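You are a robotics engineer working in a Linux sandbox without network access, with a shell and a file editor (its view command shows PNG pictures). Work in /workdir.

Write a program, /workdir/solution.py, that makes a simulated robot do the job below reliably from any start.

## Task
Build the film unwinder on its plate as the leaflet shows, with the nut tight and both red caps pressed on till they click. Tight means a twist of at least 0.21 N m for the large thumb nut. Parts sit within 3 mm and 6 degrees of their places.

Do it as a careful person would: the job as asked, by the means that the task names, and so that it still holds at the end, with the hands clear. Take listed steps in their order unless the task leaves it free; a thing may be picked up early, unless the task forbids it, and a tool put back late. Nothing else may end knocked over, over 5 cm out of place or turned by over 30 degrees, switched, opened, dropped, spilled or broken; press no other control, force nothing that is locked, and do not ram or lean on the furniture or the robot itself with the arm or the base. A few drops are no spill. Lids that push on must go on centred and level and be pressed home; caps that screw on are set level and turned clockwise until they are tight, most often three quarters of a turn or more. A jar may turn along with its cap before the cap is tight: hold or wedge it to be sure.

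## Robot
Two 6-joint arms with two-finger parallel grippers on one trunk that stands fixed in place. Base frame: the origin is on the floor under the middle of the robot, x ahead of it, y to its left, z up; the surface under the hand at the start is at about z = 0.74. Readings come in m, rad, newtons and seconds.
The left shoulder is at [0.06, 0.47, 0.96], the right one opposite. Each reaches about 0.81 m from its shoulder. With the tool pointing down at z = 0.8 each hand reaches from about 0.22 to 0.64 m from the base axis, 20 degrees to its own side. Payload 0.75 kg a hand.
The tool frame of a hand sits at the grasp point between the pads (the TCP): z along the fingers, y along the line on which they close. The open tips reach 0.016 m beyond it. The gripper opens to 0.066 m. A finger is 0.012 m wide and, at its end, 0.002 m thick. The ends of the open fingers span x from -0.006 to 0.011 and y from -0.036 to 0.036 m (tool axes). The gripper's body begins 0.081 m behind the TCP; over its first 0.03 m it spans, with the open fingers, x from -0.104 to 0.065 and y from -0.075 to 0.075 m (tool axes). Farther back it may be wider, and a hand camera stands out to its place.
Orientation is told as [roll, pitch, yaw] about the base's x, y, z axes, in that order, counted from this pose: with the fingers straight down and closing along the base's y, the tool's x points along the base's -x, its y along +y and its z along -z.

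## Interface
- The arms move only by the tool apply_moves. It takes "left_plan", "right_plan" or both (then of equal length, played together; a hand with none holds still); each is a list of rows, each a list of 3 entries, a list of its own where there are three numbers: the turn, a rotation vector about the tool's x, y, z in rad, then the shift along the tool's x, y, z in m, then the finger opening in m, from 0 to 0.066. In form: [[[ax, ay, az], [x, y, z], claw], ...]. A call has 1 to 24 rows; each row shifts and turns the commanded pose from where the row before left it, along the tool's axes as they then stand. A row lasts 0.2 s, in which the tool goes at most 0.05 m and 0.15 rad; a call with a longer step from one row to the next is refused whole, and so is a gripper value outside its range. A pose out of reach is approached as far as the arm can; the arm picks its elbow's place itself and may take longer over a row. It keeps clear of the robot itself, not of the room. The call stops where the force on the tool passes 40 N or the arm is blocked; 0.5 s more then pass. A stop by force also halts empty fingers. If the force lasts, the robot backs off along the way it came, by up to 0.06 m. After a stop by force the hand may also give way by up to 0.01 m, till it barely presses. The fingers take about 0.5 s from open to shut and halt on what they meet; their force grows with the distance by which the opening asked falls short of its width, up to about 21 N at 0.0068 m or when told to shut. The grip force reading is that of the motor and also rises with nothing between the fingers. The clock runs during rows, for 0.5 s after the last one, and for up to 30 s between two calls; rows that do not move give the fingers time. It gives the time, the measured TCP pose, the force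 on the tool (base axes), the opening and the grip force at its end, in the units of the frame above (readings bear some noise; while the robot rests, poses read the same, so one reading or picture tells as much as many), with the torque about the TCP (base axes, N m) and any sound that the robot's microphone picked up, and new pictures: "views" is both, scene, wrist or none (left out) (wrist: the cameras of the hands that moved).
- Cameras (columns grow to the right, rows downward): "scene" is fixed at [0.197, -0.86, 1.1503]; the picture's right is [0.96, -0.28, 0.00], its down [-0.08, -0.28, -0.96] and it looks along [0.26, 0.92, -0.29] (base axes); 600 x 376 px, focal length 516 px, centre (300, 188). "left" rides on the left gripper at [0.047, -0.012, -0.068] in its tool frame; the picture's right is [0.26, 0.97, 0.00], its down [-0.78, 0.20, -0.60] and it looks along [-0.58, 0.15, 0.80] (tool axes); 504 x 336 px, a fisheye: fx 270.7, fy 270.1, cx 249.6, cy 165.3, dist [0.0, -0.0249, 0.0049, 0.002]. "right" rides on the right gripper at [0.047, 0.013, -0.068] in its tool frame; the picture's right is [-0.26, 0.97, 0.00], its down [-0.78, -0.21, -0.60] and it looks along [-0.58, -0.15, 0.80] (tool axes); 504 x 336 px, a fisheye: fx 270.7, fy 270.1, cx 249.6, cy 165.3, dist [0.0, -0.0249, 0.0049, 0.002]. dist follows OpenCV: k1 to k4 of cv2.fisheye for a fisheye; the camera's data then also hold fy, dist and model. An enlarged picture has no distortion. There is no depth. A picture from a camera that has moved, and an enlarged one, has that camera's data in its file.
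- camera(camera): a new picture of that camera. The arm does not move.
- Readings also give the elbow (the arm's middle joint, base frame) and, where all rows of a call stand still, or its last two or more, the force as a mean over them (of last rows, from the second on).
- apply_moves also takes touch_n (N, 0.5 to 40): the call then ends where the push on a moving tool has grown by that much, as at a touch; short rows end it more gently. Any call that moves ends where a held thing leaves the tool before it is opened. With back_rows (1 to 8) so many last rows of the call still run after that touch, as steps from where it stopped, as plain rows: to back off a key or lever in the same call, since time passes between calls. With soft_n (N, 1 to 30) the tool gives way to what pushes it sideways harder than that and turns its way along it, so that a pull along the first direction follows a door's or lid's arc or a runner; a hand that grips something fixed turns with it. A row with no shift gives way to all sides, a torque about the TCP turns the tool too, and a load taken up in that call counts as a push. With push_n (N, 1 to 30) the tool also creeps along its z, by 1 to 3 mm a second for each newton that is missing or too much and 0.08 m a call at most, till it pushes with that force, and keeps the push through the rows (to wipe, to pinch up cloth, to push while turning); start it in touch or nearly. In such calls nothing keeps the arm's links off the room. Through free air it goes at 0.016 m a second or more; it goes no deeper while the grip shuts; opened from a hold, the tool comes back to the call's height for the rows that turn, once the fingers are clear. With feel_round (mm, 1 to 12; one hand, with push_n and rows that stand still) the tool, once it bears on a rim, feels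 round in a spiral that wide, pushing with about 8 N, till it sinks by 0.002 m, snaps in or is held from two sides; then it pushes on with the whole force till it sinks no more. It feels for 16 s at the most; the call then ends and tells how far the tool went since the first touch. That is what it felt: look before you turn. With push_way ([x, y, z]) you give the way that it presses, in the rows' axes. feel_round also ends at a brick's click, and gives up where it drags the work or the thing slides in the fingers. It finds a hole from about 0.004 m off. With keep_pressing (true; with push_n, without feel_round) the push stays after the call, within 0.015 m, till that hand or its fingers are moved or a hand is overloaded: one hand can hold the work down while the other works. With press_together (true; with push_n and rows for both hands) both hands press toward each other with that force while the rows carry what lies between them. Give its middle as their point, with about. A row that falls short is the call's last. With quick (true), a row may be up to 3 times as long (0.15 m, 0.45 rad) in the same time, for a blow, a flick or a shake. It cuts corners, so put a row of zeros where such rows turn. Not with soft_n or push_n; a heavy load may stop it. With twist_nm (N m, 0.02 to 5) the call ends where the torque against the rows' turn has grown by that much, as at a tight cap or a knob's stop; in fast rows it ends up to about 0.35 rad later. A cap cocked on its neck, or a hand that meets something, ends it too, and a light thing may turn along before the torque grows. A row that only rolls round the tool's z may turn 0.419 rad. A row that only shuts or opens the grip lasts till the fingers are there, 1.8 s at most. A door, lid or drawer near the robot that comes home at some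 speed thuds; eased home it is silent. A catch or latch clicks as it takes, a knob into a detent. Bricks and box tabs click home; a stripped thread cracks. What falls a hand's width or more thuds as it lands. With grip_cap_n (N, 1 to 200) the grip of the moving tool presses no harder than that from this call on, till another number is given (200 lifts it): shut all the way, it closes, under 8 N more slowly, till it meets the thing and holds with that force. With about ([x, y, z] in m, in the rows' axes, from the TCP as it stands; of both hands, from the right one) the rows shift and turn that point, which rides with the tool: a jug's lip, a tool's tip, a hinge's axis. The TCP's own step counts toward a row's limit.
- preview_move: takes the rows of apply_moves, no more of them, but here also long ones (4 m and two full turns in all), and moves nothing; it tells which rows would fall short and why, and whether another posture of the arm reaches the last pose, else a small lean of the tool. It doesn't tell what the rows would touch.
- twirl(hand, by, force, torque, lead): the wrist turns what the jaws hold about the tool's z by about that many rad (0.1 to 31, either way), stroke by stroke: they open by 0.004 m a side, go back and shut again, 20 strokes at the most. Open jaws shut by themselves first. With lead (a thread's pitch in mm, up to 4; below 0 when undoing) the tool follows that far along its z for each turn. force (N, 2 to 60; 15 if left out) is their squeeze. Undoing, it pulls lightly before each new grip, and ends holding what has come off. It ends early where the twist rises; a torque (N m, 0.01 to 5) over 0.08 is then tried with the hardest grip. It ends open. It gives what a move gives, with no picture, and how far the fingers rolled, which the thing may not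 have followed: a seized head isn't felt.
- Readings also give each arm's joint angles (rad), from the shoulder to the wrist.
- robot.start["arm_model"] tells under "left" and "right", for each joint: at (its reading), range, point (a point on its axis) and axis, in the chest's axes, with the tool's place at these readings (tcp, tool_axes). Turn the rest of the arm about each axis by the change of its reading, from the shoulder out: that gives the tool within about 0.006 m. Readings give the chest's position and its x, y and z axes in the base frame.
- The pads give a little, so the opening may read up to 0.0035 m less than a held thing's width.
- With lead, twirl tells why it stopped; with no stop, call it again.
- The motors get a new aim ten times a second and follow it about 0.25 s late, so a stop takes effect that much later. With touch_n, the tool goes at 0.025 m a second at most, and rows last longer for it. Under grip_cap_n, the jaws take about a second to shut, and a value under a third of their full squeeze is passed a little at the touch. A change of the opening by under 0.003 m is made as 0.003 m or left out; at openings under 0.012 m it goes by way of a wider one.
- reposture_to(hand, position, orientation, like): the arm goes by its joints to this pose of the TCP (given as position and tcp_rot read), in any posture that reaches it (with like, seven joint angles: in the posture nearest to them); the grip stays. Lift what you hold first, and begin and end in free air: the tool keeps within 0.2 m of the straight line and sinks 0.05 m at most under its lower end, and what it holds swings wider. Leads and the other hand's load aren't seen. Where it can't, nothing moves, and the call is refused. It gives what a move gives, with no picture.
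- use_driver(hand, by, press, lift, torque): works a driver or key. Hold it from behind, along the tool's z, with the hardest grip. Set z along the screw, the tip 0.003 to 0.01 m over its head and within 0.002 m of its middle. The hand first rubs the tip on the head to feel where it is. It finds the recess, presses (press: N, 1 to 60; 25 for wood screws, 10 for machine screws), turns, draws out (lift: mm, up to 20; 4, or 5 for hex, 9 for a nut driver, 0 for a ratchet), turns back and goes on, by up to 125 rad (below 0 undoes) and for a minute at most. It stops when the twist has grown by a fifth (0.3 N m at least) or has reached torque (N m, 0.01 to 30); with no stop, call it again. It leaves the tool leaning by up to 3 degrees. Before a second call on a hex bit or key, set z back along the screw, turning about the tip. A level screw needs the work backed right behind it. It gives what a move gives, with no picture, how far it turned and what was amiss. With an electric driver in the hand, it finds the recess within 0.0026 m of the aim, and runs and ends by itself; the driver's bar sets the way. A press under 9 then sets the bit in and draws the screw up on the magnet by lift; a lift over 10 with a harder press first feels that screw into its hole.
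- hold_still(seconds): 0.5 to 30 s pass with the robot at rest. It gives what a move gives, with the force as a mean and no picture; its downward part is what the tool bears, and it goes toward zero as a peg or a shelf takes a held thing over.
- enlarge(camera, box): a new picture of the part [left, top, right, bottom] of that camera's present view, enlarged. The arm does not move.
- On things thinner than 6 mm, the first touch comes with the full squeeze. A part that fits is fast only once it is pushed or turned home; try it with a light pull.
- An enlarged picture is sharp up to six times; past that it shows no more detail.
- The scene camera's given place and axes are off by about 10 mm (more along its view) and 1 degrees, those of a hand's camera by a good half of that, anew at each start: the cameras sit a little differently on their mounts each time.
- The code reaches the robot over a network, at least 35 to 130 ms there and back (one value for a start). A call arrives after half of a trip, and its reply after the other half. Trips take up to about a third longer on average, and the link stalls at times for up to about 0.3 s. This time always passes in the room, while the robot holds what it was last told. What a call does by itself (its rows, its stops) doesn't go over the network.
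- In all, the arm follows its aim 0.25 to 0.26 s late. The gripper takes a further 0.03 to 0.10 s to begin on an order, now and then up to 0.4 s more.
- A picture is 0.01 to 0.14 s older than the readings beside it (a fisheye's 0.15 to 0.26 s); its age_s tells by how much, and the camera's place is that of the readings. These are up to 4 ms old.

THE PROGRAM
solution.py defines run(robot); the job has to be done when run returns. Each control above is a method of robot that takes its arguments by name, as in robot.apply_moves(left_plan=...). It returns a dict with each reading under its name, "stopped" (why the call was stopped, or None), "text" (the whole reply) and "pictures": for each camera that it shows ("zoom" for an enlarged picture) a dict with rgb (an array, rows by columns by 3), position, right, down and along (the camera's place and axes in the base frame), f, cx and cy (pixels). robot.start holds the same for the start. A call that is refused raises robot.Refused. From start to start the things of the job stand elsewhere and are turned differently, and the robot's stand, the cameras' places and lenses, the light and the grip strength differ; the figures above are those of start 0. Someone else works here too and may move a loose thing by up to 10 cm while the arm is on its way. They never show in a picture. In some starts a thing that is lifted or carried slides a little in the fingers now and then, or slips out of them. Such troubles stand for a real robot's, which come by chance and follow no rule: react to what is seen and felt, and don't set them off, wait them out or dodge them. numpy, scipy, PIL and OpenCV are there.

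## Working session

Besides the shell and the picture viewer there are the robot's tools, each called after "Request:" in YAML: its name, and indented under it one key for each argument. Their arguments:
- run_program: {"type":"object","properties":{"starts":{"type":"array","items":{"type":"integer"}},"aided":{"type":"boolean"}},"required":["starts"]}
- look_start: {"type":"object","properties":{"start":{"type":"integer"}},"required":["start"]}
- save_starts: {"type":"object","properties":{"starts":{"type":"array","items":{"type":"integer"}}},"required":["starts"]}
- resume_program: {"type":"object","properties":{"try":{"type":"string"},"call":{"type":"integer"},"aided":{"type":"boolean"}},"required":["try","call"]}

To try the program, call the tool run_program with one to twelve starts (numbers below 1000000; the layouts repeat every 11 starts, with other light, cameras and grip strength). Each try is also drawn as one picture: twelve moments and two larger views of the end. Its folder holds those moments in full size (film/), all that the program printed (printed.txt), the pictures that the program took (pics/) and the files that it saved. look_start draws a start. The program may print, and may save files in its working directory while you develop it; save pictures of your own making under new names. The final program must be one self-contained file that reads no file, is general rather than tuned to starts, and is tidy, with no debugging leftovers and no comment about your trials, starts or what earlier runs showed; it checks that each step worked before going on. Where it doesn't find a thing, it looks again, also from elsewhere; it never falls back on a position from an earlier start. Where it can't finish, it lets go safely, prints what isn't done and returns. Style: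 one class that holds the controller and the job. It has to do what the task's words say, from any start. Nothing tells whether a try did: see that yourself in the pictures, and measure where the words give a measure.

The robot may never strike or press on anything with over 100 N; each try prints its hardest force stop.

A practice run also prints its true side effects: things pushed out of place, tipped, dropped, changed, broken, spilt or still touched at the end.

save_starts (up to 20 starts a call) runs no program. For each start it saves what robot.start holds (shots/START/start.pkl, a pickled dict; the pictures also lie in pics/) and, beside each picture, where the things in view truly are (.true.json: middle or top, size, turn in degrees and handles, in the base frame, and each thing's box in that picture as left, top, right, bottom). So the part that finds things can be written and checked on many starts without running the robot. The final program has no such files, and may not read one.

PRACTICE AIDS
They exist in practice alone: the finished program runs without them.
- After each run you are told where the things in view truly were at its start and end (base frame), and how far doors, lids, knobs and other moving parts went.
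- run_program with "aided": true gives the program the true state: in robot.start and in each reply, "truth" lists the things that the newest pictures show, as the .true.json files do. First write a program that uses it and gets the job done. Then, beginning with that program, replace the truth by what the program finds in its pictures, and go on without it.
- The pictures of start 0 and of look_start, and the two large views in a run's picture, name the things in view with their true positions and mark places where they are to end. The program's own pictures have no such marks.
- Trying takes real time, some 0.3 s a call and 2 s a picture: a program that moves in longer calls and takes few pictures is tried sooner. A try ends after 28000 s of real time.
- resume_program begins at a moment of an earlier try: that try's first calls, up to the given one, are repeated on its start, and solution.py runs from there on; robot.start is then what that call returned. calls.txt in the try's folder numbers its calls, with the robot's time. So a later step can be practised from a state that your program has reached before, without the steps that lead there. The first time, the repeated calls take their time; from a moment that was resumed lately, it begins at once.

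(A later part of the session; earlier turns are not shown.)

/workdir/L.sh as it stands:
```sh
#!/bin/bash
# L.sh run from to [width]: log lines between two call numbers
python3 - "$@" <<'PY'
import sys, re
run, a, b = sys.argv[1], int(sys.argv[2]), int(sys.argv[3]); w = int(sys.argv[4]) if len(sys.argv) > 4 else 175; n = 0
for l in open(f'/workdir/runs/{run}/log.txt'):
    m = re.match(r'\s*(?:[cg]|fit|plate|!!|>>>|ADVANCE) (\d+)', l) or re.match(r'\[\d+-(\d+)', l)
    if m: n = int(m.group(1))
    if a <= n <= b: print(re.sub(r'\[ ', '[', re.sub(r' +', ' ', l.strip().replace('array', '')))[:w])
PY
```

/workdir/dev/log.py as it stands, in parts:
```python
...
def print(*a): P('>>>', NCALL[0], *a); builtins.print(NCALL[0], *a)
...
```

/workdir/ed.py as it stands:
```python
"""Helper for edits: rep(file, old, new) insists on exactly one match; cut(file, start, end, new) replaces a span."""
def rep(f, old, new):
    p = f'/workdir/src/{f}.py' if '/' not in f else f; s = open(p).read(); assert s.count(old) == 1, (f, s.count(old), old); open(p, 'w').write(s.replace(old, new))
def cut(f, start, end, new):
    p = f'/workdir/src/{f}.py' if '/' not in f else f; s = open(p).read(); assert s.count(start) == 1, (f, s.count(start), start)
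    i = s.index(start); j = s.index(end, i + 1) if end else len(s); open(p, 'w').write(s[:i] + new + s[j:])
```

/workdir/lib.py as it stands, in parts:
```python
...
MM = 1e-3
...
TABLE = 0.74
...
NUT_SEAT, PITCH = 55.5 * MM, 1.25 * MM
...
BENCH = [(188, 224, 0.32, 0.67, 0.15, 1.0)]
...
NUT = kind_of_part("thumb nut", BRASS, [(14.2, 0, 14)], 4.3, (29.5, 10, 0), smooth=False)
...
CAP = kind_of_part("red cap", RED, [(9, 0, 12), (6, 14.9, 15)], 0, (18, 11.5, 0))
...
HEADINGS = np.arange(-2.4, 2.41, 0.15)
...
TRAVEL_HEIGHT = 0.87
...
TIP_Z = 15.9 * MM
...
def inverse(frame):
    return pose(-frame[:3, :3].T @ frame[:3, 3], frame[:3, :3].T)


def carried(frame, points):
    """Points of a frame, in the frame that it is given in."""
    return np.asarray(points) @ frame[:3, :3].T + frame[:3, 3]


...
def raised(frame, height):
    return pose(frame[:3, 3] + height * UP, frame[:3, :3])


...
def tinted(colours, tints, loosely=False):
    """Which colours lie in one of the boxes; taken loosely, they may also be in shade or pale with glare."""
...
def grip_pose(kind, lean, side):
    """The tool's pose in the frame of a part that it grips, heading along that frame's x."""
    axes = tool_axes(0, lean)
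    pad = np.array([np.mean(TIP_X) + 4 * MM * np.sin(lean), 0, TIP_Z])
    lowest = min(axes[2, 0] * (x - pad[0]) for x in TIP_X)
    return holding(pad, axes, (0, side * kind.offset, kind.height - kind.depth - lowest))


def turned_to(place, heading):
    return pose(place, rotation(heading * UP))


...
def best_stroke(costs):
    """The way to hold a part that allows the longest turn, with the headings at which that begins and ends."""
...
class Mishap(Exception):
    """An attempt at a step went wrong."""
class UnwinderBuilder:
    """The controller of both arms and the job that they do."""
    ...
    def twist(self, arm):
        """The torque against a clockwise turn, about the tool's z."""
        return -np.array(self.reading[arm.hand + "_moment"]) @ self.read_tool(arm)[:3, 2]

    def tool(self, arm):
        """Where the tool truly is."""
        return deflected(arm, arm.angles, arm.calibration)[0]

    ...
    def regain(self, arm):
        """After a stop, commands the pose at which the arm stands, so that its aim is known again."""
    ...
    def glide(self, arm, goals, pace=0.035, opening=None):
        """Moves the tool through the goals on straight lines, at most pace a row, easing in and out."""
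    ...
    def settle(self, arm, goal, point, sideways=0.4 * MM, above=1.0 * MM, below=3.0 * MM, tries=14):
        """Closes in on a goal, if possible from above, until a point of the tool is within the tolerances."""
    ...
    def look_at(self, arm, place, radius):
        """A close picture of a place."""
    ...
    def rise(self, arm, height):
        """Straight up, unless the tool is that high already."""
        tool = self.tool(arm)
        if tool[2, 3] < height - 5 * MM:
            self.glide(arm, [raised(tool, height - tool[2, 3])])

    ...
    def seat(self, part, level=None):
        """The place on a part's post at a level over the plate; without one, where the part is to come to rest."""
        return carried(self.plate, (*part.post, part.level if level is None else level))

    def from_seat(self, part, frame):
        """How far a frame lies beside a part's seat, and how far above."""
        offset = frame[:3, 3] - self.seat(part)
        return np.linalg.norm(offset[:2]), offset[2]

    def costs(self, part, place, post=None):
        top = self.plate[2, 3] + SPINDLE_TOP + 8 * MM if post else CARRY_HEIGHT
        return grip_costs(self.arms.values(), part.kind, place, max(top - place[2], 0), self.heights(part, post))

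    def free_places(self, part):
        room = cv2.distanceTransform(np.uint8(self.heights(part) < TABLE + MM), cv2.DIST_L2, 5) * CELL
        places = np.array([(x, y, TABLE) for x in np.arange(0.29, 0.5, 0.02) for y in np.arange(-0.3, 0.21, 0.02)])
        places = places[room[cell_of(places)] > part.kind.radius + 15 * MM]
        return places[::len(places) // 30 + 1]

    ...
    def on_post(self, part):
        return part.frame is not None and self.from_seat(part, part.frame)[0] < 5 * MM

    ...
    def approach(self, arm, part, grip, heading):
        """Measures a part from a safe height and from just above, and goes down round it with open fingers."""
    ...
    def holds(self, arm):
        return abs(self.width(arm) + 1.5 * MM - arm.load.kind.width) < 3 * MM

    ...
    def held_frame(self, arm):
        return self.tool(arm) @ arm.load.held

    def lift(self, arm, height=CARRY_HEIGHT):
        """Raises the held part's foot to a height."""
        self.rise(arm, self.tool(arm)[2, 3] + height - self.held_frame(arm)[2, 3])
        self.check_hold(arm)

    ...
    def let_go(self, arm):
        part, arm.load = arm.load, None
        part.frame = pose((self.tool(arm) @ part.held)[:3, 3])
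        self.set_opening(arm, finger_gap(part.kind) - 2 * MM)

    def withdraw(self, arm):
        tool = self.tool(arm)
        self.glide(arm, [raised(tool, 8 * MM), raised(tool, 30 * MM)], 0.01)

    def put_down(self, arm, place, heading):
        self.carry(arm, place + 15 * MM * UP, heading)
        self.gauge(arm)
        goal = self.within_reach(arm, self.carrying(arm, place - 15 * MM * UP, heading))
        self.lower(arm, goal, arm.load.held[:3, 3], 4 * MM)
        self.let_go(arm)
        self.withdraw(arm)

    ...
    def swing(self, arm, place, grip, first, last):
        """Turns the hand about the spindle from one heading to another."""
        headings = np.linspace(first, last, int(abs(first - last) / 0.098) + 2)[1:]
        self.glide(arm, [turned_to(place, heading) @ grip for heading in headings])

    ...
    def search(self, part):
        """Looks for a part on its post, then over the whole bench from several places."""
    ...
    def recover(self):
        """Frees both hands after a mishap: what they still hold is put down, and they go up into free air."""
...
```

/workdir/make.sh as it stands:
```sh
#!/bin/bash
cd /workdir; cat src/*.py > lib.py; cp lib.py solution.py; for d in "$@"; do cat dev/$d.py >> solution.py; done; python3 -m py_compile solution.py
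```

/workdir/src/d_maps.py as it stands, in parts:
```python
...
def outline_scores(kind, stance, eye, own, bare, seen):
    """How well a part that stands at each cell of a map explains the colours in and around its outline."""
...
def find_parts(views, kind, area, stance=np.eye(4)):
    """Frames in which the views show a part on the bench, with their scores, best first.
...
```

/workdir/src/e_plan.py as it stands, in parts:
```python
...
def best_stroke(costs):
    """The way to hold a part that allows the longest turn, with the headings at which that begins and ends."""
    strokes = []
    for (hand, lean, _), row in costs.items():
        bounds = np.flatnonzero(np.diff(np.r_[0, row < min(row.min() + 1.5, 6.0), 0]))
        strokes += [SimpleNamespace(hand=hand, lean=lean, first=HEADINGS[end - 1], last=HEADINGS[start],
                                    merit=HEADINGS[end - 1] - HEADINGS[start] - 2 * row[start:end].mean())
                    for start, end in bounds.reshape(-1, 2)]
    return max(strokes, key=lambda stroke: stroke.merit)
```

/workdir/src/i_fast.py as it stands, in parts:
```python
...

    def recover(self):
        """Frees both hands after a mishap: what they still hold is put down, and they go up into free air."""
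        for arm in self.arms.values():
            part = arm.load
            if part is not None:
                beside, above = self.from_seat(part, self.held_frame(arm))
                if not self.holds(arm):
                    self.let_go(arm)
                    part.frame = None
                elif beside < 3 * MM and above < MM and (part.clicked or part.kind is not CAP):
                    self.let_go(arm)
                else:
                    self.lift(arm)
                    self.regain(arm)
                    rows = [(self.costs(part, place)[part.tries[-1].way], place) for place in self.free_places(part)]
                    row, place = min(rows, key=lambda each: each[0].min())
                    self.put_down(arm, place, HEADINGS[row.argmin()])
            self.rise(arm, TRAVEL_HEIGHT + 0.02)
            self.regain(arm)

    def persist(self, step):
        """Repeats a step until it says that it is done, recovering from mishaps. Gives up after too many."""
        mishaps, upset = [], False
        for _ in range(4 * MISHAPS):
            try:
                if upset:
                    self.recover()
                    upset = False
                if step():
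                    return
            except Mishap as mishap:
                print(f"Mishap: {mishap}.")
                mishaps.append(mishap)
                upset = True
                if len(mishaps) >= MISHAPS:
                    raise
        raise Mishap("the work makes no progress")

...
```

```bash
cd /workdir && python3 - <<'E'
import glob,re
# how much the parts slid between the grip and the gauge
for f in sorted(glob.glob('runs/02[456]_*/log.txt')):
    L=open(f).read().split('\n'); out=[]
    for i,l in enumerate(L):
        if re.match(r'\[\d+-\d+ t=\d+\] gauge',l):
            j=i-1; fits=[]
            while 'fit' in L[j][:10]: fits.append(L[j]); j-=1
            if not fits: continue
            best=max(fits,key=lambda s: float(re.search(r'share (\S+)',s).group(1)))
            v=[float(x) for x in re.search(r'moved \[(.*?)\]',best).group(1).split()]
            if max(map(abs,v[:3]))>3 or max(map(abs,v[3:]))>60 or len(fits)>2 or 'False' in l:
                out.append((best.split()[1], re.search(r'fit \d+ (.*?) share (\S+)',best).groups(), len(fits), v[:5]))
    if out: print(f.split('/')[1], out)
E
```

```text
024_start28 [('195', ('film roll', '0.56'), 16, [-3.9, -1.1, -0.2, -50.6, 188.9]), ('235', ('film roll', '0.60'), 16, [4.9, 1.7, 0.7, 3.9, 3.3])]
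024_start29 [('183', ('film roll', '0.70'), 16, [-0.5, -0.1, -5.0, -8.3, -3.7]), ('235', ('clamp disc', '0.79'), 16, [-1.9, 1.8, 8.1, -8.8, -6.9])]
024_start30 [('174', ('film roll', '0.73'), 16, [2.7, 3.4, -0.7, 146.3, -120.0]), ('223', ('clamp disc', '0.79'), 16, [0.3, 0.1, 8.6, 3.4, -5.8])]
024_start31 [('200', ('film roll', '0.62'), 16, [2.0, 3.6, 0.5, 41.3, -6.7])]
024_start32 [('227', ('film roll', '0.68'), 16, [0.2, 0.2, 2.3, 21.8, -6.2]), ('275', ('film roll', '0.86'), 1, [3.5, 1.8, -1.6, 92.8, -168.4]), ('308', ('film roll', '0.87'), 13, [4.1, 2.9, 3.7, 108.1, -146.5]), ('376', ('film roll', '0.66'), 16, [4.2, 1.6, 1.5, 4.4, -0.5]), ('689', ('white roller', '0.98'), 1, [0.4, 0.2, -3.1, -1.5, 1.5])]
024_start33 [('183', ('film roll', '0.69'), 16, [2.7, 3.7, -1.5, 162.5, -138.0]), ('239', ('clamp disc', '0.75'), 16, [-0.2, -0.2, 8.4, -3.7, -6.4])]
024_start34 [('185', ('film roll', '0.67'), 16, [0.7, 0.5, 9.3, 4.8, -7.5]), ('277', ('thumb nut', '0.29'), 16, [-1.4, 1.2, -5.7, 33.2, -15.9]), ('282', ('thumb nut', '0.23'), 16, [0.6, -0.6, -3.7, -2.2, -45.2])]
024_start35 [('181', ('film roll', '0.78'), 16, [0.0, -1.0, 9.9, 1.4, -4.4])]
024_start36 [('182', ('film roll', '0.79'), 16, [1.2, 1.6, -4.7, 9.1, -11.4]), ('631', ('red cap', '0.65'), 16, [-0.4, -1.0, 0.0, -88.6, -58.1])]
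024_start37 [('178', ('film roll', '0.71'), 16, [0.5, -0.1, 0.1, -1.4, -4.0])]
024_start38 [('176', ('film roll', '0.69'), 16, [-0.3, -0.8, 9.0, 3.0, -3.1]), ('231', ('clamp disc', '0.80'), 16, [4.3, 3.8, 0.3, 2.7, -5.4])]
025_start39 [('176', ('film roll', '0.84'), 16, [5.4, 0.9, 0.9, -6.7, -7.1]), ('227', ('clamp disc', '0.81'), 16, [-1.1, -1.0, 8.7, -0.9, -2.0])]
025_start40 [('190', ('film roll', '0.77'), 16, [-0.5, -0.4, 8.9, -4.2, -1.7])]
025_start41 [('183', ('film roll', '0.84'), 16, [0.2, 0.2, -4.7, -0.9, -4.8]), ('238', ('clamp disc', '0.83'), 16, [-0.6, -0.5, 9.1, 0.2, -0.8]), ('688', ('red cap', '0.82'), 16, [-3.1, -2.8, -2.2, -1.7, 9.3])]
025_start42 [('185', ('film roll', '0.82'), 16, [3.3, 4.1, 2.1, 9.5, -8.5])]
025_start43 [('203', ('film roll', '0.85'), 7, [4.6, 1.8, 1.1, -0.2, -0.0])]
025_start44 [('186', ('film roll', '0.81'), 16, [-1.3, -1.2, 0.4, -6.4, -2.9]), ('247', ('clamp disc', '0.79'), 16, [3.8, 3.7, 0.8, -2.3, -6.0])]
025_start45 [('132', ('roll hub', '0.96'), 1, [-0.2, 0.4, -3.7, -8.3, -18.1]), ('187', ('film roll', '0.87'), 6, [-0.3, -1.0, -5.0, -4.6, -6.8]), ('245', ('clamp disc', '0.81'), 16, [-2.0, 1.6, 8.5, -5.6, -2.6])]
025_start48 [('485', ('white roller', '0.99'), 6, [2.5, 1.7, -3.2, 15.9, -2.5])]
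025_start49 [('180', ('film roll', '0.85'), 16, [3.1, 2.8, -0.2, 140.3, -135.3]), ('240', ('clamp disc', '0.76'), 16, [4.1, 3.8, 0.5, 1.3, -2.8])]
026_start50 [('238', ('clamp disc', '0.83'), 16, [-1.3, -1.0, 8.8, -1.3, -0.4])]
026_start51 [('228', ('film roll', '0.80'), 16, [-0.3, 4.6, -1.8, 188.4, 10.0]), ('289', ('clamp disc', '0.80'), 16, [-1.9, 1.6, 8.3, -7.9, -4.4])]
026_start52 [('667', ('red cap', '0.84'), 16, [1.4, 2.5, -0.5, 176.4, -100.7])]
026_start54 [('211', ('film roll', '0.84'), 16, [1.0, 0.2, -4.8, -2.2, -2.5])]
026_start55 [('243', ('clamp disc', '0.83'), 16, [-0.6, -0.6, 8.8, -1.6, -3.2]), ('674', ('red cap', '0.78'), 16, [-0.6, 0.7, -0.3, 11.2, 0.6])]
026_start56 [('266', ('clamp disc', '0.81'), 16, [-1.6, 1.2, 8.8, -5.8, -1.7]), ('700', ('red cap', '0.72'), 16, [-3.2, -0.5, -0.4, -6.1, 93.7])]
026_start57 [('179', ('film roll', '0.84'), 16, [-1.1, -1.1, 9.0, 6.6, -3.7])]
026_start59 [('181', ('film roll', '0.79'), 16, [5.4, 3.0, 0.3, 112.7, -162.7]), ('238', ('clamp disc', '0.80'), 16, [-1.2, -1.2, 0.1, -140.4, 143.1])]
026_start60 [('184', ('film roll', '0.79'), 16, [1.0, 0.6, -4.3, 6.8, 3.7]), ('243', ('clamp disc', '0.79'), 16, [2.5, 2.3, -0.2, 138.3, -150.2])]
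026_start63 [('244', ('clamp disc', '0.74'), 16, [0.2, 0.2, 8.7, 1.4, -3.2]), ('678', ('red cap', '0.85'), 16, [-0.8, 1.3, -0.2, 2.3, 1.2])]
```

```bash
cd /workdir && for r in 024_start32 024_start33 026_start52; do echo == $r; grep "take_stock" runs/$r/log.txt | head -2 | cut -c1-330; done; ./L.sh 024_start33 273 274; sed -n '270,277p' runs/024_start33/calls.txt; sed -n '180,185p' runs/024_start32/calls.txt; head -3 runs/024_start33/calls.txt
```

```text
== 024_start32
[48-48 t=52] take_stock  [('brake washer', [654, -146, 740]), ('roll hub', [376, -262, 740]), ('film roll', [314, 52, 740]), ('clamp disc', [416, -118, 740]), ('thumb nut', [476, 12, 740]), ('white roller', [278, -212, 740]), ('black roller', [510, -250, 740]), ('red cap', [326, -94, 740]), ('red cap', [428, 76, 740])]
[203-203 t=206] take_stock  [('brake washer', [536, -75, 749]), ('roll hub', [536, -75, 756]), ('film roll', [318, 48, 740]), ('clamp disc', [416, -118, 740]), ('thumb nut', [476, 12, 740]), ('white roller', [276, -212, 740]), ('black roller', [510, -250, 740]), ('red cap', [428, 76, 740]), ('red cap', [326, -94, 740])]
== 024_start33
[48-48 t=54] take_stock  [('brake washer', [630, -162, 740]), ('roll hub', [284, -226, 740]), ('film roll', [328, 84, 740]), ('clamp disc', [252, -66, 740]), ('thumb nut', [372, -100, 740]), ('white roller', [628, -230, 740]), ('black roller', [478, -240, 740]), ('red cap', [612, -52, 740]), ('red cap', [528, -290, 740])]
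[294-294 t=291] take_stock  [('brake washer', [485, -74, 749]), ('roll hub', [485, -74, 756]), ('film roll', [485, -74, 759]), ('clamp disc', [485, -74, 789]), ('thumb nut', [370, -100, 740]), ('white roller', [628, -230, 740]), ('black roller', [476, -242, 740]), ('red cap', [526, -290, 740]), ('red cap', [612, -54, 740])]
== 026_start52
[48-48 t=51] take_stock  [('brake washer', [444, -262, 740]), ('roll hub', [338, -250, 740]), ('film roll', [320, 34, 740]), ('clamp disc', [284, -122, 740]), ('thumb nut', [622, -182, 740]), ('white roller', [526, 28, 740]), ('black roller', [584, -258, 740]), ('red cap', [604, -92, 740]), ('red cap', [610, 58, 740])]
[147-147 t=149] take_stock  [('brake washer', [486, -72, 749]), ('roll hub', [340, -250, 740]), ('film roll', [322, 34, 740]), ('clamp disc', [284, -120, 740]), ('thumb nut', [622, -182, 740]), ('white roller', [526, 30, 740]), ('black roller', [582, -256, 740]), ('red cap', [610, 58, 740]), ('red cap', [604, -92, 740])]
[272-273 t=270] grip width 28.8 force 26.9
!! 274 apply_moves {'stopped in row 4 (right hand)': 'the held thing left the tool; the commanded pose is now the measured one'} stopped in row 4 (right hand): the held thing 
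>>> 274 Mishap: the right arm stopped: stopped in row 4 (right hand): the held thing left the tool; the commanded pose is now the measured one
270 267.0 s apply_moves
271 267.8 s apply_moves
272 268.6 s apply_moves
273 269.8 s apply_moves
274 271.8 s apply_moves
275 273.0 s apply_moves
276 274.0 s apply_moves
277 274.9 s reposture_to
180 183.4 s apply_moves
181 184.2 s apply_moves
182 185.4 s apply_moves
183 187.3 s apply_moves
184 188.5 s apply_moves
185 189.3 s apply_moves
1 1.0 s apply_moves
2 2.1 s hold_still
3 2.2 s enlarge
```

```bash
cd /workdir && grep ADVANCE runs/026_start60/log.txt | tail -9; cat > dev/drop.py <<'E'


def build(self):
    for k in range(8):
        part = self.parts[5 + k % 2]
        try:
            if part.frame is None: continue
            part.tries = []
            plan = self.plan(part); hand, lean, side = plan.way
            arm, grip = self.arms[hand], grip_pose(part.kind, lean, side)
            self.approach(arm, part, grip, plan.taking); self.grip(arm, part, grip, plan.taking)
            h = (0.03, 0.03, 0.05, 0.05, 0.07, 0.07, 0.09, 0.09)[k]
            self.lift(arm, TABLE + h - 0.015)
            t = self.tool(arm); arm.load = None
            self.glide(arm, [raised(t, 0.06)], opening=part.kind.width + 0.004)
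            print('dropped', part.kind.name, h, lean)
            self.look_at(arm, part.frame[:3, 3], 0.1)
        except Mishap as m:
            print('mishap', m); self.recover()
UnwinderBuilder.build = build
E
./make.sh log drop
```

```text
ADVANCE 319 thumb nut
ADVANCE 477 white roller
ADVANCE 533 white roller
ADVANCE 533 black roller
ADVANCE 593 black roller
ADVANCE 593 red cap
ADVANCE 639 red cap
ADVANCE 639 red cap
ADVANCE 691 red cap
```

```bash
cd /workdir && echo 026_start60/at477.pkl > dev/resume.txt
```

```text
(no output)
```

Request:
resume_program:
  try: "026_start60"
  call: 477

```text
start 60: the program ran to its end; ended at 752 s after 185 calls; force stops 0; side effects: none; picture: runs/027_start60/film.png
truly, at the start (base frame, m): brake washer middle [0.537, 0.033, 0.744], turned -77.0 degrees; roll hub middle [0.281, -0.255, 0.756], turned 80.0 degrees; guard film roll middle [0.323, 0.079, 0.755], turned -94.0 degrees; clamp disc middle [0.278, -0.118, 0.747], turned -156.0 degrees; black guide roller middle [0.321, -0.008, 0.762], turned 78.0 degrees; white guide roller middle [0.484, -0.299, 0.762], turned 29.0 degrees; large thumb nut middle [0.583, -0.062, 0.747], turned -56.0 degrees; red end cap middle [0.394, -0.083, 0.747], turned 139.0 degrees; red end cap middle [0.409, -0.269, 0.747], turned -51.0 degrees; yellow plug middle [0.451, 0.157, 0.746], turned 90.0 degrees; yellow plug middle [0.451, 0.201, 0.746], turned 90.0 degrees; yellow lead middle [0.326, 0.179, 0.743]; blue plug middle [0.451, 0.245, 0.746], turned 90.0 degrees; blue lead middle [0.326, 0.267, 0.743]; red tape gun middle [0.409, -0.421, 0.769], turned 10.0 degrees; blue plug middle [0.451, 0.289, 0.746], turned 90.0 degrees
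truly, at the end (base frame, m): roll hub middle [0.48, -0.07, 0.772], turned 75.0 degrees; guard film roll middle [0.479, -0.07, 0.774], turned -107.0 degrees; clamp disc middle [0.479, -0.07, 0.796], turned 180.0 degrees; black guide roller middle [0.319, -0.011, 0.762], turned 78.0 degrees; white guide roller middle [0.49, -0.297, 0.762], turned 29.0 degrees; large thumb nut middle [0.48, -0.07, 0.81], turned -68.0 degrees; red end cap middle [0.394, -0.083, 0.747], turned 139.0 degrees; red end cap middle [0.409, -0.269, 0.747], turned -51.0 degrees; yellow lead middle [0.326, 0.179, 0.743]; yellow plug middle [0.451, 0.157, 0.746], turned 90.0 degrees; red lead middle [0.326, 0.355, 0.743]; blue lead middle [0.326, 0.267, 0.743]; yellow plug middle [0.451, 0.201, 0.746], turned 90.0 degrees; red plug middle [0.451, 0.333, 0.746], turned 90.0 degrees; red plug middle [0.451, 0.377, 0.746], turned 90.0 degrees; blue plug middle [0.451, 0.289, 0.746], turned 90.0 degrees
truly, parts that move: brown carton left bottom flap turns from 90 (shut) to 0 (open) degrees: 0 at the start, 0 to 0 on the way, 0 at the end; brown carton left top flap turns from 90 (shut) to 0 (open) degrees: 0 at the start, 0 to 0 on the way, 0 at the end; brown carton left wall turns from 90 (shut) to 0 (open) degrees: 2 at the start, 2 to 2 on the way, 2 at the end
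499 dropped white roller 0.03 5.551115123125783e-17
524 dropped black roller 0.03 0.07500000000000007
547 dropped white roller 0.05 5.551115123125783e-17
568 dropped black roller 0.05 0.07500000000000007
591 dropped white roller 0.07 5.551115123125783e-17
616 dropped black roller 0.07 0.07500000000000007
637 dropped white roller 0.09 5.551115123125783e-17
660 dropped black roller 0.09 0.07500000000000007
```

```bash
cd /workdir && rm dev/resume.txt; rm -rf runs/027_start60; for r in runs/02[56]_*; do echo -n "$(basename $r) n=$(grep -c '\] wring' $r/log.txt) "; grep "\] wring" $r/log.txt | tail -1 | sed 's/.*wring//' | tr -d '\n'; echo -n "  gf $(grep '\] grip' $r/log.txt | sed -n 6p | sed 's/.*force//') "; grep "inspect.*nut" $r/log.txt | tail -1 | sed 's/.*array//' | tr -d '\n'; echo " heard: $(grep -o "'heard': '[a-z ,]*'" $r/log.txt | cut -d"'" -f4 | tr '\n' ' ')"; done
```

```text
025_start39 n=3  1.199999999999998 [2, -3, -3, -3, 0, 4, -2, 3, 5, 29, 31, 17, 10, 35]  gf  27.1 ([-1.7, 35.4, 55.9])) heard: snap snap 
025_start40 n=3  -0.9000000000000008 [-4, 1, -5, -2, -3, -2, 5, -7, 8, 38, 38, 26, 7, 31]  gf  26.4 ([-0.8, 35.8, 55.9])) heard: snap snap 
025_start41 n=2  0.4499999999999984 [1, 6, 3, 5, 1, 3, 4, 2, 4, 9, 31, 24, 35, 27]  gf  25.1 ([-1.6, 35.3, 55.7])) heard: snap snap 
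025_start42 n=4  -1.3322676295501878e-15 [-4, -4, -8, 3, -7, 5, -1, 23, 21, 24, 13, 3, 30, 41]  gf  32.8 ([-0.1, 35.1, 55.5])) heard: snap snap 
025_start43 n=4  0.5999999999999983 [-2, -4, 27, 18, 9, 18, 38, 24, 7, 26, 24, 11, -3, 38]  gf  27.0 ([-0.3, 34.1, 55.3])) heard: snap snap 
025_start44 n=2  -0.600000000000001 [0, -1, 4, 0, -2, 8, 3, 5, 30, 31, 19, 11, 18, 34]  gf  30.3 ([-2.2, 34.9, 56.1])) heard: snap snap 
025_start45 n=2  -1.2000000000000006 [-3, 2, -7, -3, 4, 0, 3, 1, 0, 34, 27, 3, 17, 41]  gf  32.6 ([-0.7, 36.2, 56.1])) heard: snap snap 
025_start46 n=3  1.949999999999997 [6, 26, 15, 2, 24, 24, 9, 2, 30, 23, 11, 29, -1, 28]  gf  20.5 ([-0.8, 35. , 55.6])) heard: snap snap 
025_start47 n=3  1.4999999999999982 [0, -1, 16, 19, 31, 23, 2, 8, 31, 21, 9, -6, 9, 37]  gf  32.5 ([-1.1, 34.7, 55.6])) heard: snap snap 
025_start48 n=2  0.4499999999999984 [7, 3, 4, -2, 0, 6, -1, 25, 32, 35, 25, 13, 14, 41]  gf  33.4 ([-1.2, 35.8, 55.7])) heard: snap snap 
025_start49 n=1  -0.7500000000000009 [2, 0, 6, 1, 4, 0, 4, 0, 1, 3, 8, 31, 34, 47]  gf  32.5 ([-2.3, 34.8, 56.1])) heard: snap snap 
026_start50 n=2  1.3499999999999979 [4, 5, 3, 3, 2, 3, 1, 7, 0, 23, 27, 37, 39, 48]  gf  26.9 ([-1.5, 35. , 56.1])) heard: snap snap 
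026_start51 n=4  -0.30000000000000115 [-2, -3, -3, -5, 8, 29, 23, 9, 7, 1, 31, 22, 10, 29]  gf  23.6 ([ 0.4, 35.9, 55.2])) heard: snap snap 
026_start52 n=2  -0.7500000000000009 [2, -1, 24, 23, 11, 4, 27, 23, 14, 4, 29, 23, 11, 29]  gf  22.0 ([-1.1, 34.8, 55.8])) heard: snap snap 
026_start53 n=5  0.8999999999999981 [-7, -7, -2, 15, 25, 26, 13, 14, 32, 34, 21, 8, 26, 29]  gf  32.4 ([-0.6, 35. , 55.3])) heard: snap snap 
026_start54 n=5  -0.30000000000000115 [21, 13, 6, 26, 14, 5, 18, 21, 6, -1, 31, 21, 9, 30]  gf  19.8 ([-0.4, 34.6, 55.7])) heard: snap snap 
026_start55 n=2  0.4499999999999984 [8, 2, 2, 5, 3, 6, 5, 0, 1, 3, 25, 32, 35, 32]  gf  32.7 ([-1.7, 35.7, 56.2])) heard: snap snap 
026_start56 n=2  -1.3500000000000005 [1, 5, -7, 4, 2, 2, 1, 2, -7, 17, 26, 29, 38, 34]  gf  32.4 ([ 0.1, 35.7, 55.7])) heard: snap snap 
026_start57 n=2  -1.3322676295501878e-15 [4, 1, -1, -1, -3, -1, -2, 12, 33, 37, 21, 10, 9, 32]  gf  21.6 ([-1. , 35.5, 56.2])) heard: snap snap 
026_start58 n=3  0.14999999999999858 [19, 0, 12, 2, 25, 34, 31, 16, 6, 21, 23, 18, 3, 33]  gf  29.5 ([-1.2, 35. , 55.8])) heard: snap snap 
026_start59 n=2  0.4499999999999984 [7, 5, 0, 6, 2, 4, 5, 23, 31, 30, 23, 8, 18, 40]  gf  32.9 ([-1.1, 35.5, 56.1])) heard: snap snap 
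026_start60 n=2  0.5999999999999981 [4, 9, 9, 2, 5, 3, 2, 22, 29, 24, 14, 10, 26, 41]  gf  21.2 ([-1.4, 35.6, 56.1])) heard: snap snap 
026_start63 n=2  0.5999999999999983 [11, 4, 3, 6, 2, 1, 1, 0, 3, 0, 14, 29, 28, 39]  gf  28.5 ([-0.8, 34.4, 55.8])) heard: snap snap 
```

```bash
cd /workdir && grep -h "ADVANCE.*white" runs/026_start54/log.txt runs/026_start52/log.txt; grep -h "^stroke" runs/026_start54/log.txt runs/026_start52/log.txt; cat > dev/undo.py <<'E'


def build(self):
    nut = self.parts[4]
    stroke = best_stroke(self.costs(nut, self.seat(nut, NUT_SEAT), nut.post))
    arm, grip, pad = self.arms[stroke.hand], grip_pose(NUT, stroke.lean, 0), (0, 0, TIP_Z)
    self.approach(arm, nut, grip, stroke.last)
    place = self.seat(nut, nut.frame[2, 3] - self.plate[2, 3])
    for rep in range(2):
        self.grip(arm, nut, grip, stroke.last)
        hs = np.arange(stroke.last, stroke.last + 1.3, 0.05); tw = []
        for a, z in zip(hs, hs[1:]):
            self.swing(arm, place, grip, a, z); tw.append((round(self.twist(arm) * 100), round(-self.reading[arm.hand + '_moment'][2] * 100)))
        print('undo twist', [t[0] for t in tw]); print('Mz', [t[1] for t in tw])
        self.let_go(arm); self.swing(arm, place, grip, hs[-1], stroke.last)
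        self.settle(arm, turned_to(place, stroke.last) @ grip, pad, 1.5 * MM, 3 * MM, 4 * MM, 4)
    self.withdraw(arm)
UnwinderBuilder.build = build
E
./make.sh log undo
```

```text
ADVANCE 548 white roller
ADVANCE 601 white roller
ADVANCE 529 white roller
ADVANCE 586 white roller
stroke {'hand': 'right', 'lean': np.float64(0.38), 'first': np.float64(1.8), 'last': np.float64(-0.3), 'merit': np.float64(0.71)}
stroke {'hand': 'right', 'lean': np.float64(0.15), 'first': np.float64(2.4), 'last': np.float64(-0.9), 'merit': np.float64(1.99)}
```

```bash
cd /workdir && echo 026_start54/at548.pkl > dev/resume.txt
```

```text
(no output)
```

Request:
resume_program:
  try: "026_start54"
  call: 548

```text
start 54: the program ran to its end; ended at 758 s after 71 calls; force stops 0; side effects: none; picture: runs/028_start54/film.png
truly, at the start (base frame, m): brake washer middle [0.648, -0.139, 0.744], turned 5.0 degrees; roll hub middle [0.372, -0.259, 0.756], turned -97.0 degrees; guard film roll middle [0.306, 0.059, 0.755], turned 111.0 degrees; clamp disc middle [0.41, -0.114, 0.747], turned -60.0 degrees; black guide roller middle [0.505, -0.245, 0.762], turned -79.0 degrees; white guide roller middle [0.272, -0.209, 0.762], turned -142.0 degrees; large thumb nut middle [0.469, 0.017, 0.747], turned -141.0 degrees; red end cap middle [0.421, 0.08, 0.747], turned 132.0 degrees; red end cap middle [0.319, -0.09, 0.747], turned -132.0 degrees; red tape gun middle [0.459, -0.421, 0.769], turned 10.0 degrees; yellow lead middle [0.376, 0.179, 0.743]; brown carton left wall middle [0.405, -0.585, 0.748], turned to 2.0 degrees (shut 90.0, open 0.0); brown carton left top flap middle [0.48, -0.585, 0.748], turned to 0.0 degrees (shut 90.0, open 0.0); brown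 carton left bottom flap middle [0.33, -0.585, 0.748], turned to 0.0 degrees (shut 90.0, open 0.0); black box middle [0.59, -0.57, 0.757], turned -93.0 degrees; blue lead middle [0.376, 0.267, 0.743]
truly, at the end (base frame, m): roll hub middle [0.529, -0.07, 0.772], turned -12.0 degrees; guard film roll middle [0.528, -0.07, 0.774], turned 77.0 degrees; clamp disc middle [0.53, -0.07, 0.796], turned -59.0 degrees; black guide roller middle [0.505, -0.245, 0.762], turned -79.0 degrees; white guide roller middle [0.272, -0.209, 0.762], turned -142.0 degrees; large thumb nut middle [0.53, -0.07, 0.811], turned -51.0 degrees; red end cap middle [0.421, 0.08, 0.747], turned 132.0 degrees; red end cap middle [0.319, -0.09, 0.747], turned -132.0 degrees; yellow plug middle [0.501, 0.157, 0.746], turned 90.0 degrees; red lead middle [0.376, 0.355, 0.743]; yellow plug middle [0.501, 0.201, 0.746], turned 90.0 degrees; blue lead middle [0.376, 0.267, 0.743]; unwinder leaflet middle [0.82, -0.19, 0.873], turned -100.0 degrees; yellow lead middle [0.376, 0.179, 0.743]; blue plug middle [0.501, 0.245, 0.746], turned 90.0 degrees; red plug middle [0.501, 0.333, 0.746], turned 90.0 degrees
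truly, parts that move: brown carton left wall turns from 90 (shut) to 0 (open) degrees: 2 at the start, 2 to 2 on the way, 2 at the end; brown carton left top flap turns from 90 (shut) to 0 (open) degrees: 0 at the start, 0 to 0 on the way, 0 at the end; brown carton left bottom flap turns from 90 (shut) to 0 (open) degrees: 0 at the start, 0 to 0 on the way, 0 at the end
588 undo twist [-25, -29, -25, -23, -22, -16, -14, -13, -11, -8, -16, -26, -27, -15, -18, -19, -11, -11, -6, -6, 4, -11, -28, -26, -26]
588 Mz [34, 40, 33, 33, 27, 26, 22, 21, 19, 13, 24, 34, 33, 21, 24, 24, 15, 12, 10, 8, -7, 20, 31, 35, 30]
616 undo twist [-3, -8, -18, -17, -13, -16, -17, -12, -12, -5, -3, 0, -11, -8, -8, -6, -5, 1, 2, 3, -2, -4, 6, -3, 6]
616 Mz [16, 19, 28, 29, 23, 25, 22, 22, 22, 17, 15, 13, 14, 8, 8, 9, 8, 2, 3, -2, 4, 4, 8, 7, 9]
```

```bash
cd /workdir && rm dev/resume.txt; rm -rf runs/028_start54; cat > dev/cast.py <<'E'
import sys, glob; sys.path.insert(0,'/workdir')
from lib import *
from PIL import Image
R=[]
for f in sorted(glob.glob('/workdir/runs/02[3-9]*/pics/000_[lr]*.png')+glob.glob('/workdir/shots/*/pics/000_[lr]*.png')):
    p=np.float32(Image.open(f).convert('RGB')); m=tinted(p,BENCH); wide=tinted(p,[(170,245,0.2,0.8,0.15,1)])
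    c=np.median(p[m],axis=0); w=np.median(p[wide],axis=0)
    h=cv2.cvtColor(np.float32([[w]])/255,cv2.COLOR_RGB2HSV)[0,0]
    R.append((*h,m.sum()/wide.sum(),m.sum(),np.abs(c/w-1).max()))
R=np.array(R); np.set_printoptions(suppress=True,precision=3)
print(len(R)); print(R.min(0)); print(np.percentile(R,5,axis=0)); print(np.median(R,0)); print(np.percentile(R,95,axis=0)); print(R.max(0))
E
python3 dev/cast.py; grep -n "stance" src/*.py; for c in $(grep -oh "^[A-Z_][A-Z_, ]* =" src/a_head.py | tr -d '=,'); do n=$(cat src/*.py | grep -ow $c | wc -l); [ $n -lt 2 ] && echo unused $c; done; for f in $(grep -oh "def [a-z_]*" src/*.py | cut -c5-); do n=$(cat src/*.py | grep -ow $f | wc -l); [ $n -lt 2 ] && echo unused $f; done; python3 -m pyflakes lib.py 2>&1 | head
```

```text
102
[  202.308     0.413     0.475     0.788 46928.        0.   ]
[  203.033     0.428     0.577     0.83  51396.15      0.   ]
[  205.859     0.497     0.718     0.908 64147.        0.013]
[  208.57      0.543     0.851     0.955 77439.6       0.036]
[  210.769     0.574     0.961     0.965 83268.        0.053]
src/a_head.py:50:    grip: the width between the fingers, their depth below the top and their distance from the axis;
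src/a_head.py:98:# A finger, in the tool frame: its tip, and how its sides spread with the distance behind the tip.
src/b_geom.py:40:    """The level distance between two frames."""
src/d_maps.py:64:def outline_scores(kind, stance, eye, own, bare, seen):
src/d_maps.py:68:    to_part = inverse(stance)
src/d_maps.py:78:def find_parts(views, kind, area, stance=np.eye(4)):
src/d_maps.py:81:    The stance is the part's frame as it rests on a level plane at the origin.
src/d_maps.py:94:                                            outline_scores(kind, stance, eye, own[window], bare[window], seen[window]))
src/d_maps.py:101:    found = [(scores[i, j], pose((area[0] + i * CELL, area[2] + j * CELL, TABLE)) @ stance) for i, j in peaks]
src/e_plan.py:35:    inside = cv2.distanceTransform(taken, cv2.DIST_L2, 3) * CELL
src/h_hand.py:18:        room = cv2.distanceTransform(np.uint8(self.heights(part) < TABLE + MM), cv2.DIST_L2, 5) * CELL
unused __init__
unused run
python3.13: No module named pyflakes
```

```bash
cd /workdir && python3 - <<'E'
from ed import *
rep('src/d_maps.py', "def outline_scores(kind, stance, eye, own, bare, seen):", "def outline_scores(kind, eye, own, bare, seen):")
rep('src/d_maps.py', """    to_part = inverse(stance)
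    cells = carried(to_part, np.dstack([*np.meshgrid(steps, steps, indexing="ij"), np.zeros((len(steps),) * 2)]))
    eye = carried(to_part, eye)
""", """    cells = np.dstack([*np.meshgrid(steps, steps, indexing="ij"), np.zeros((len(steps),) * 2)])
""")
rep('src/d_maps.py', '''def find_parts(views, kind, area, stance=np.eye(4)):
    """Frames in which the views show a part on the bench, with their scores, best first.

    The stance is the part's frame as it rests on a level plane at the origin.
    """
''', '''def find_parts(views, kind, area):
    """Frames in which the views show a part standing on the bench, with their scores, best first."""
''')
rep('src/d_maps.py', "outline_scores(kind, stance, eye,", "outline_scores(kind, eye,")
rep('src/d_maps.py', "TABLE)) @ stance) for", "TABLE))) for")
rep('src/e_plan.py', "    return max(strokes, key=lambda stroke: stroke.merit)", "    return max(strokes, key=lambda stroke: stroke.merit, default=None)")
rep('src/i_fast.py', """nut.post))
        arm, grip, pad =""", """nut.post))
        if stroke is None:
            raise Mishap("there is no room to turn the thumb nut")
        arm, grip, pad =""")
cut('src/i_fast.py', "    def recover(self):", "    def persist(", '''    def unload(self, arm):
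        """Frees a hand of its part: where it is, if it is seated or has slipped, else at a free place."""
        part = arm.load
        beside, above = self.from_seat(part, self.held_frame(arm))
        seated = beside < 3 * MM and above < MM and (part.clicked or part.kind is not CAP)
        if not self.holds(arm):
            self.let_go(arm)
            part.frame = None
        elif seated or part.kind is NUT and self.on_post(part):
            self.let_go(arm)
        else:
            self.lift(arm)
            self.regain(arm)
            rows = [(self.costs(part, place)[part.tries[-1].way], place) for place in self.free_places(part)]
            if not rows:
                raise Mishap(f"there is no free place for the {part.kind.name}")
            row, place = min(rows, key=lambda each: each[0].min())
            self.put_down(arm, place, HEADINGS[row.argmin()])

    def recover(self):
        """After a mishap, empties both hands and takes them up into free air."""
        for arm in self.arms.values():
            if arm.load is not None:
                self.unload(arm)
            self.rise(arm, TRAVEL_HEIGHT + 0.02)
            self.regain(arm)

''')
E
./make.sh log; sed -n 60,100p src/d_maps.py
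```

```text
        return None, None
    return choices[0][1:]


def outline_scores(kind, eye, own, bare, seen):
    """How well a part that stands at each cell of a map explains the colours in and around its outline."""
    reach = int((kind.radius + 2 * kind.height + 8 * MM) / CELL)
    steps = np.arange(-reach, reach + 1) * CELL
    cells = np.dstack([*np.meshgrid(steps, steps, indexing="ij"), np.zeros((len(steps),) * 2)])
    inside = behind_part(kind, eye, cells, -1 * MM, kind.bore)
    around = behind_part(kind, eye, cells, 7 * MM) & ~behind_part(kind, eye, cells, 2 * MM)
    inner, share = mean_under(inside, own, seen)
    outer, ring = mean_under(around, np.where(bare, 1, np.where(own, 0, 0.4)), seen)
    return inner * outer ** 2 * np.minimum(np.minimum(share, ring) / 0.5, 1)


def find_parts(views, kind, area):
    """Frames in which the views show a part standing on the bench, with their scores, best first."""
    least, pad = 0.4 * (kind.radius ** 2 - kind.bore ** 2) / CELL ** 2, int((kind.radius + kind.height) / CELL) + 8
    sharp = broad = weights = 0
    for view in views:
        colours, seen = bench_map(view, area, TABLE, CELL)
        scores, own, bare = np.zeros(seen.shape, np.float32), tinted(colours, kind.tints), bare_bench(view, colours)
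        _, _, blobs, middles = cv2.connectedComponentsWithStats(np.uint8(own & seen))
        for (left, top, wide, high, size), (j, i) in zip(blobs[1:], middles[1:]):
            if size > least:
                window = np.s_[max(top - pad, 0):top + high + pad, max(left - pad, 0):left + wide + pad]
                eye = view.camera[:3, 3] - (area[0] + i * CELL, area[2] + j * CELL, TABLE)
                scores[window] = np.maximum(scores[window],
                                            outline_scores(kind, eye, own[window], bare[window], seen[window]))
        weight = np.clip(2 * cv2.blur(np.float32(seen), (pad, pad)) - 1, 0, 1) ** 2
        sharp, weights = sharp + weight * scores, weights + weight
        broad = broad + weight * cv2.dilate(scores, np.ones((7, 7)))
    scores = broad / np.maximum(weights, 0.3)
    merit = scores + 0.5 * sharp / np.maximum(weights, 0.3)
    peaks = np.argwhere((merit >= cv2.dilate(merit, np.ones((15, 15)))) & (scores > 0.25))
    found = [(scores[i, j], pose((area[0] + i * CELL, area[2] + j * CELL, TABLE))) for i, j in peaks]
    return sorted(found, key=lambda each: -each[0])
```

```bash
cd /workdir && cp -r src bak/src_029; rm -rf runs/02[0-3]_*; df -h . | tail -1
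```

```text
/dev/vda        252G  4.8G   77G   6% /
```

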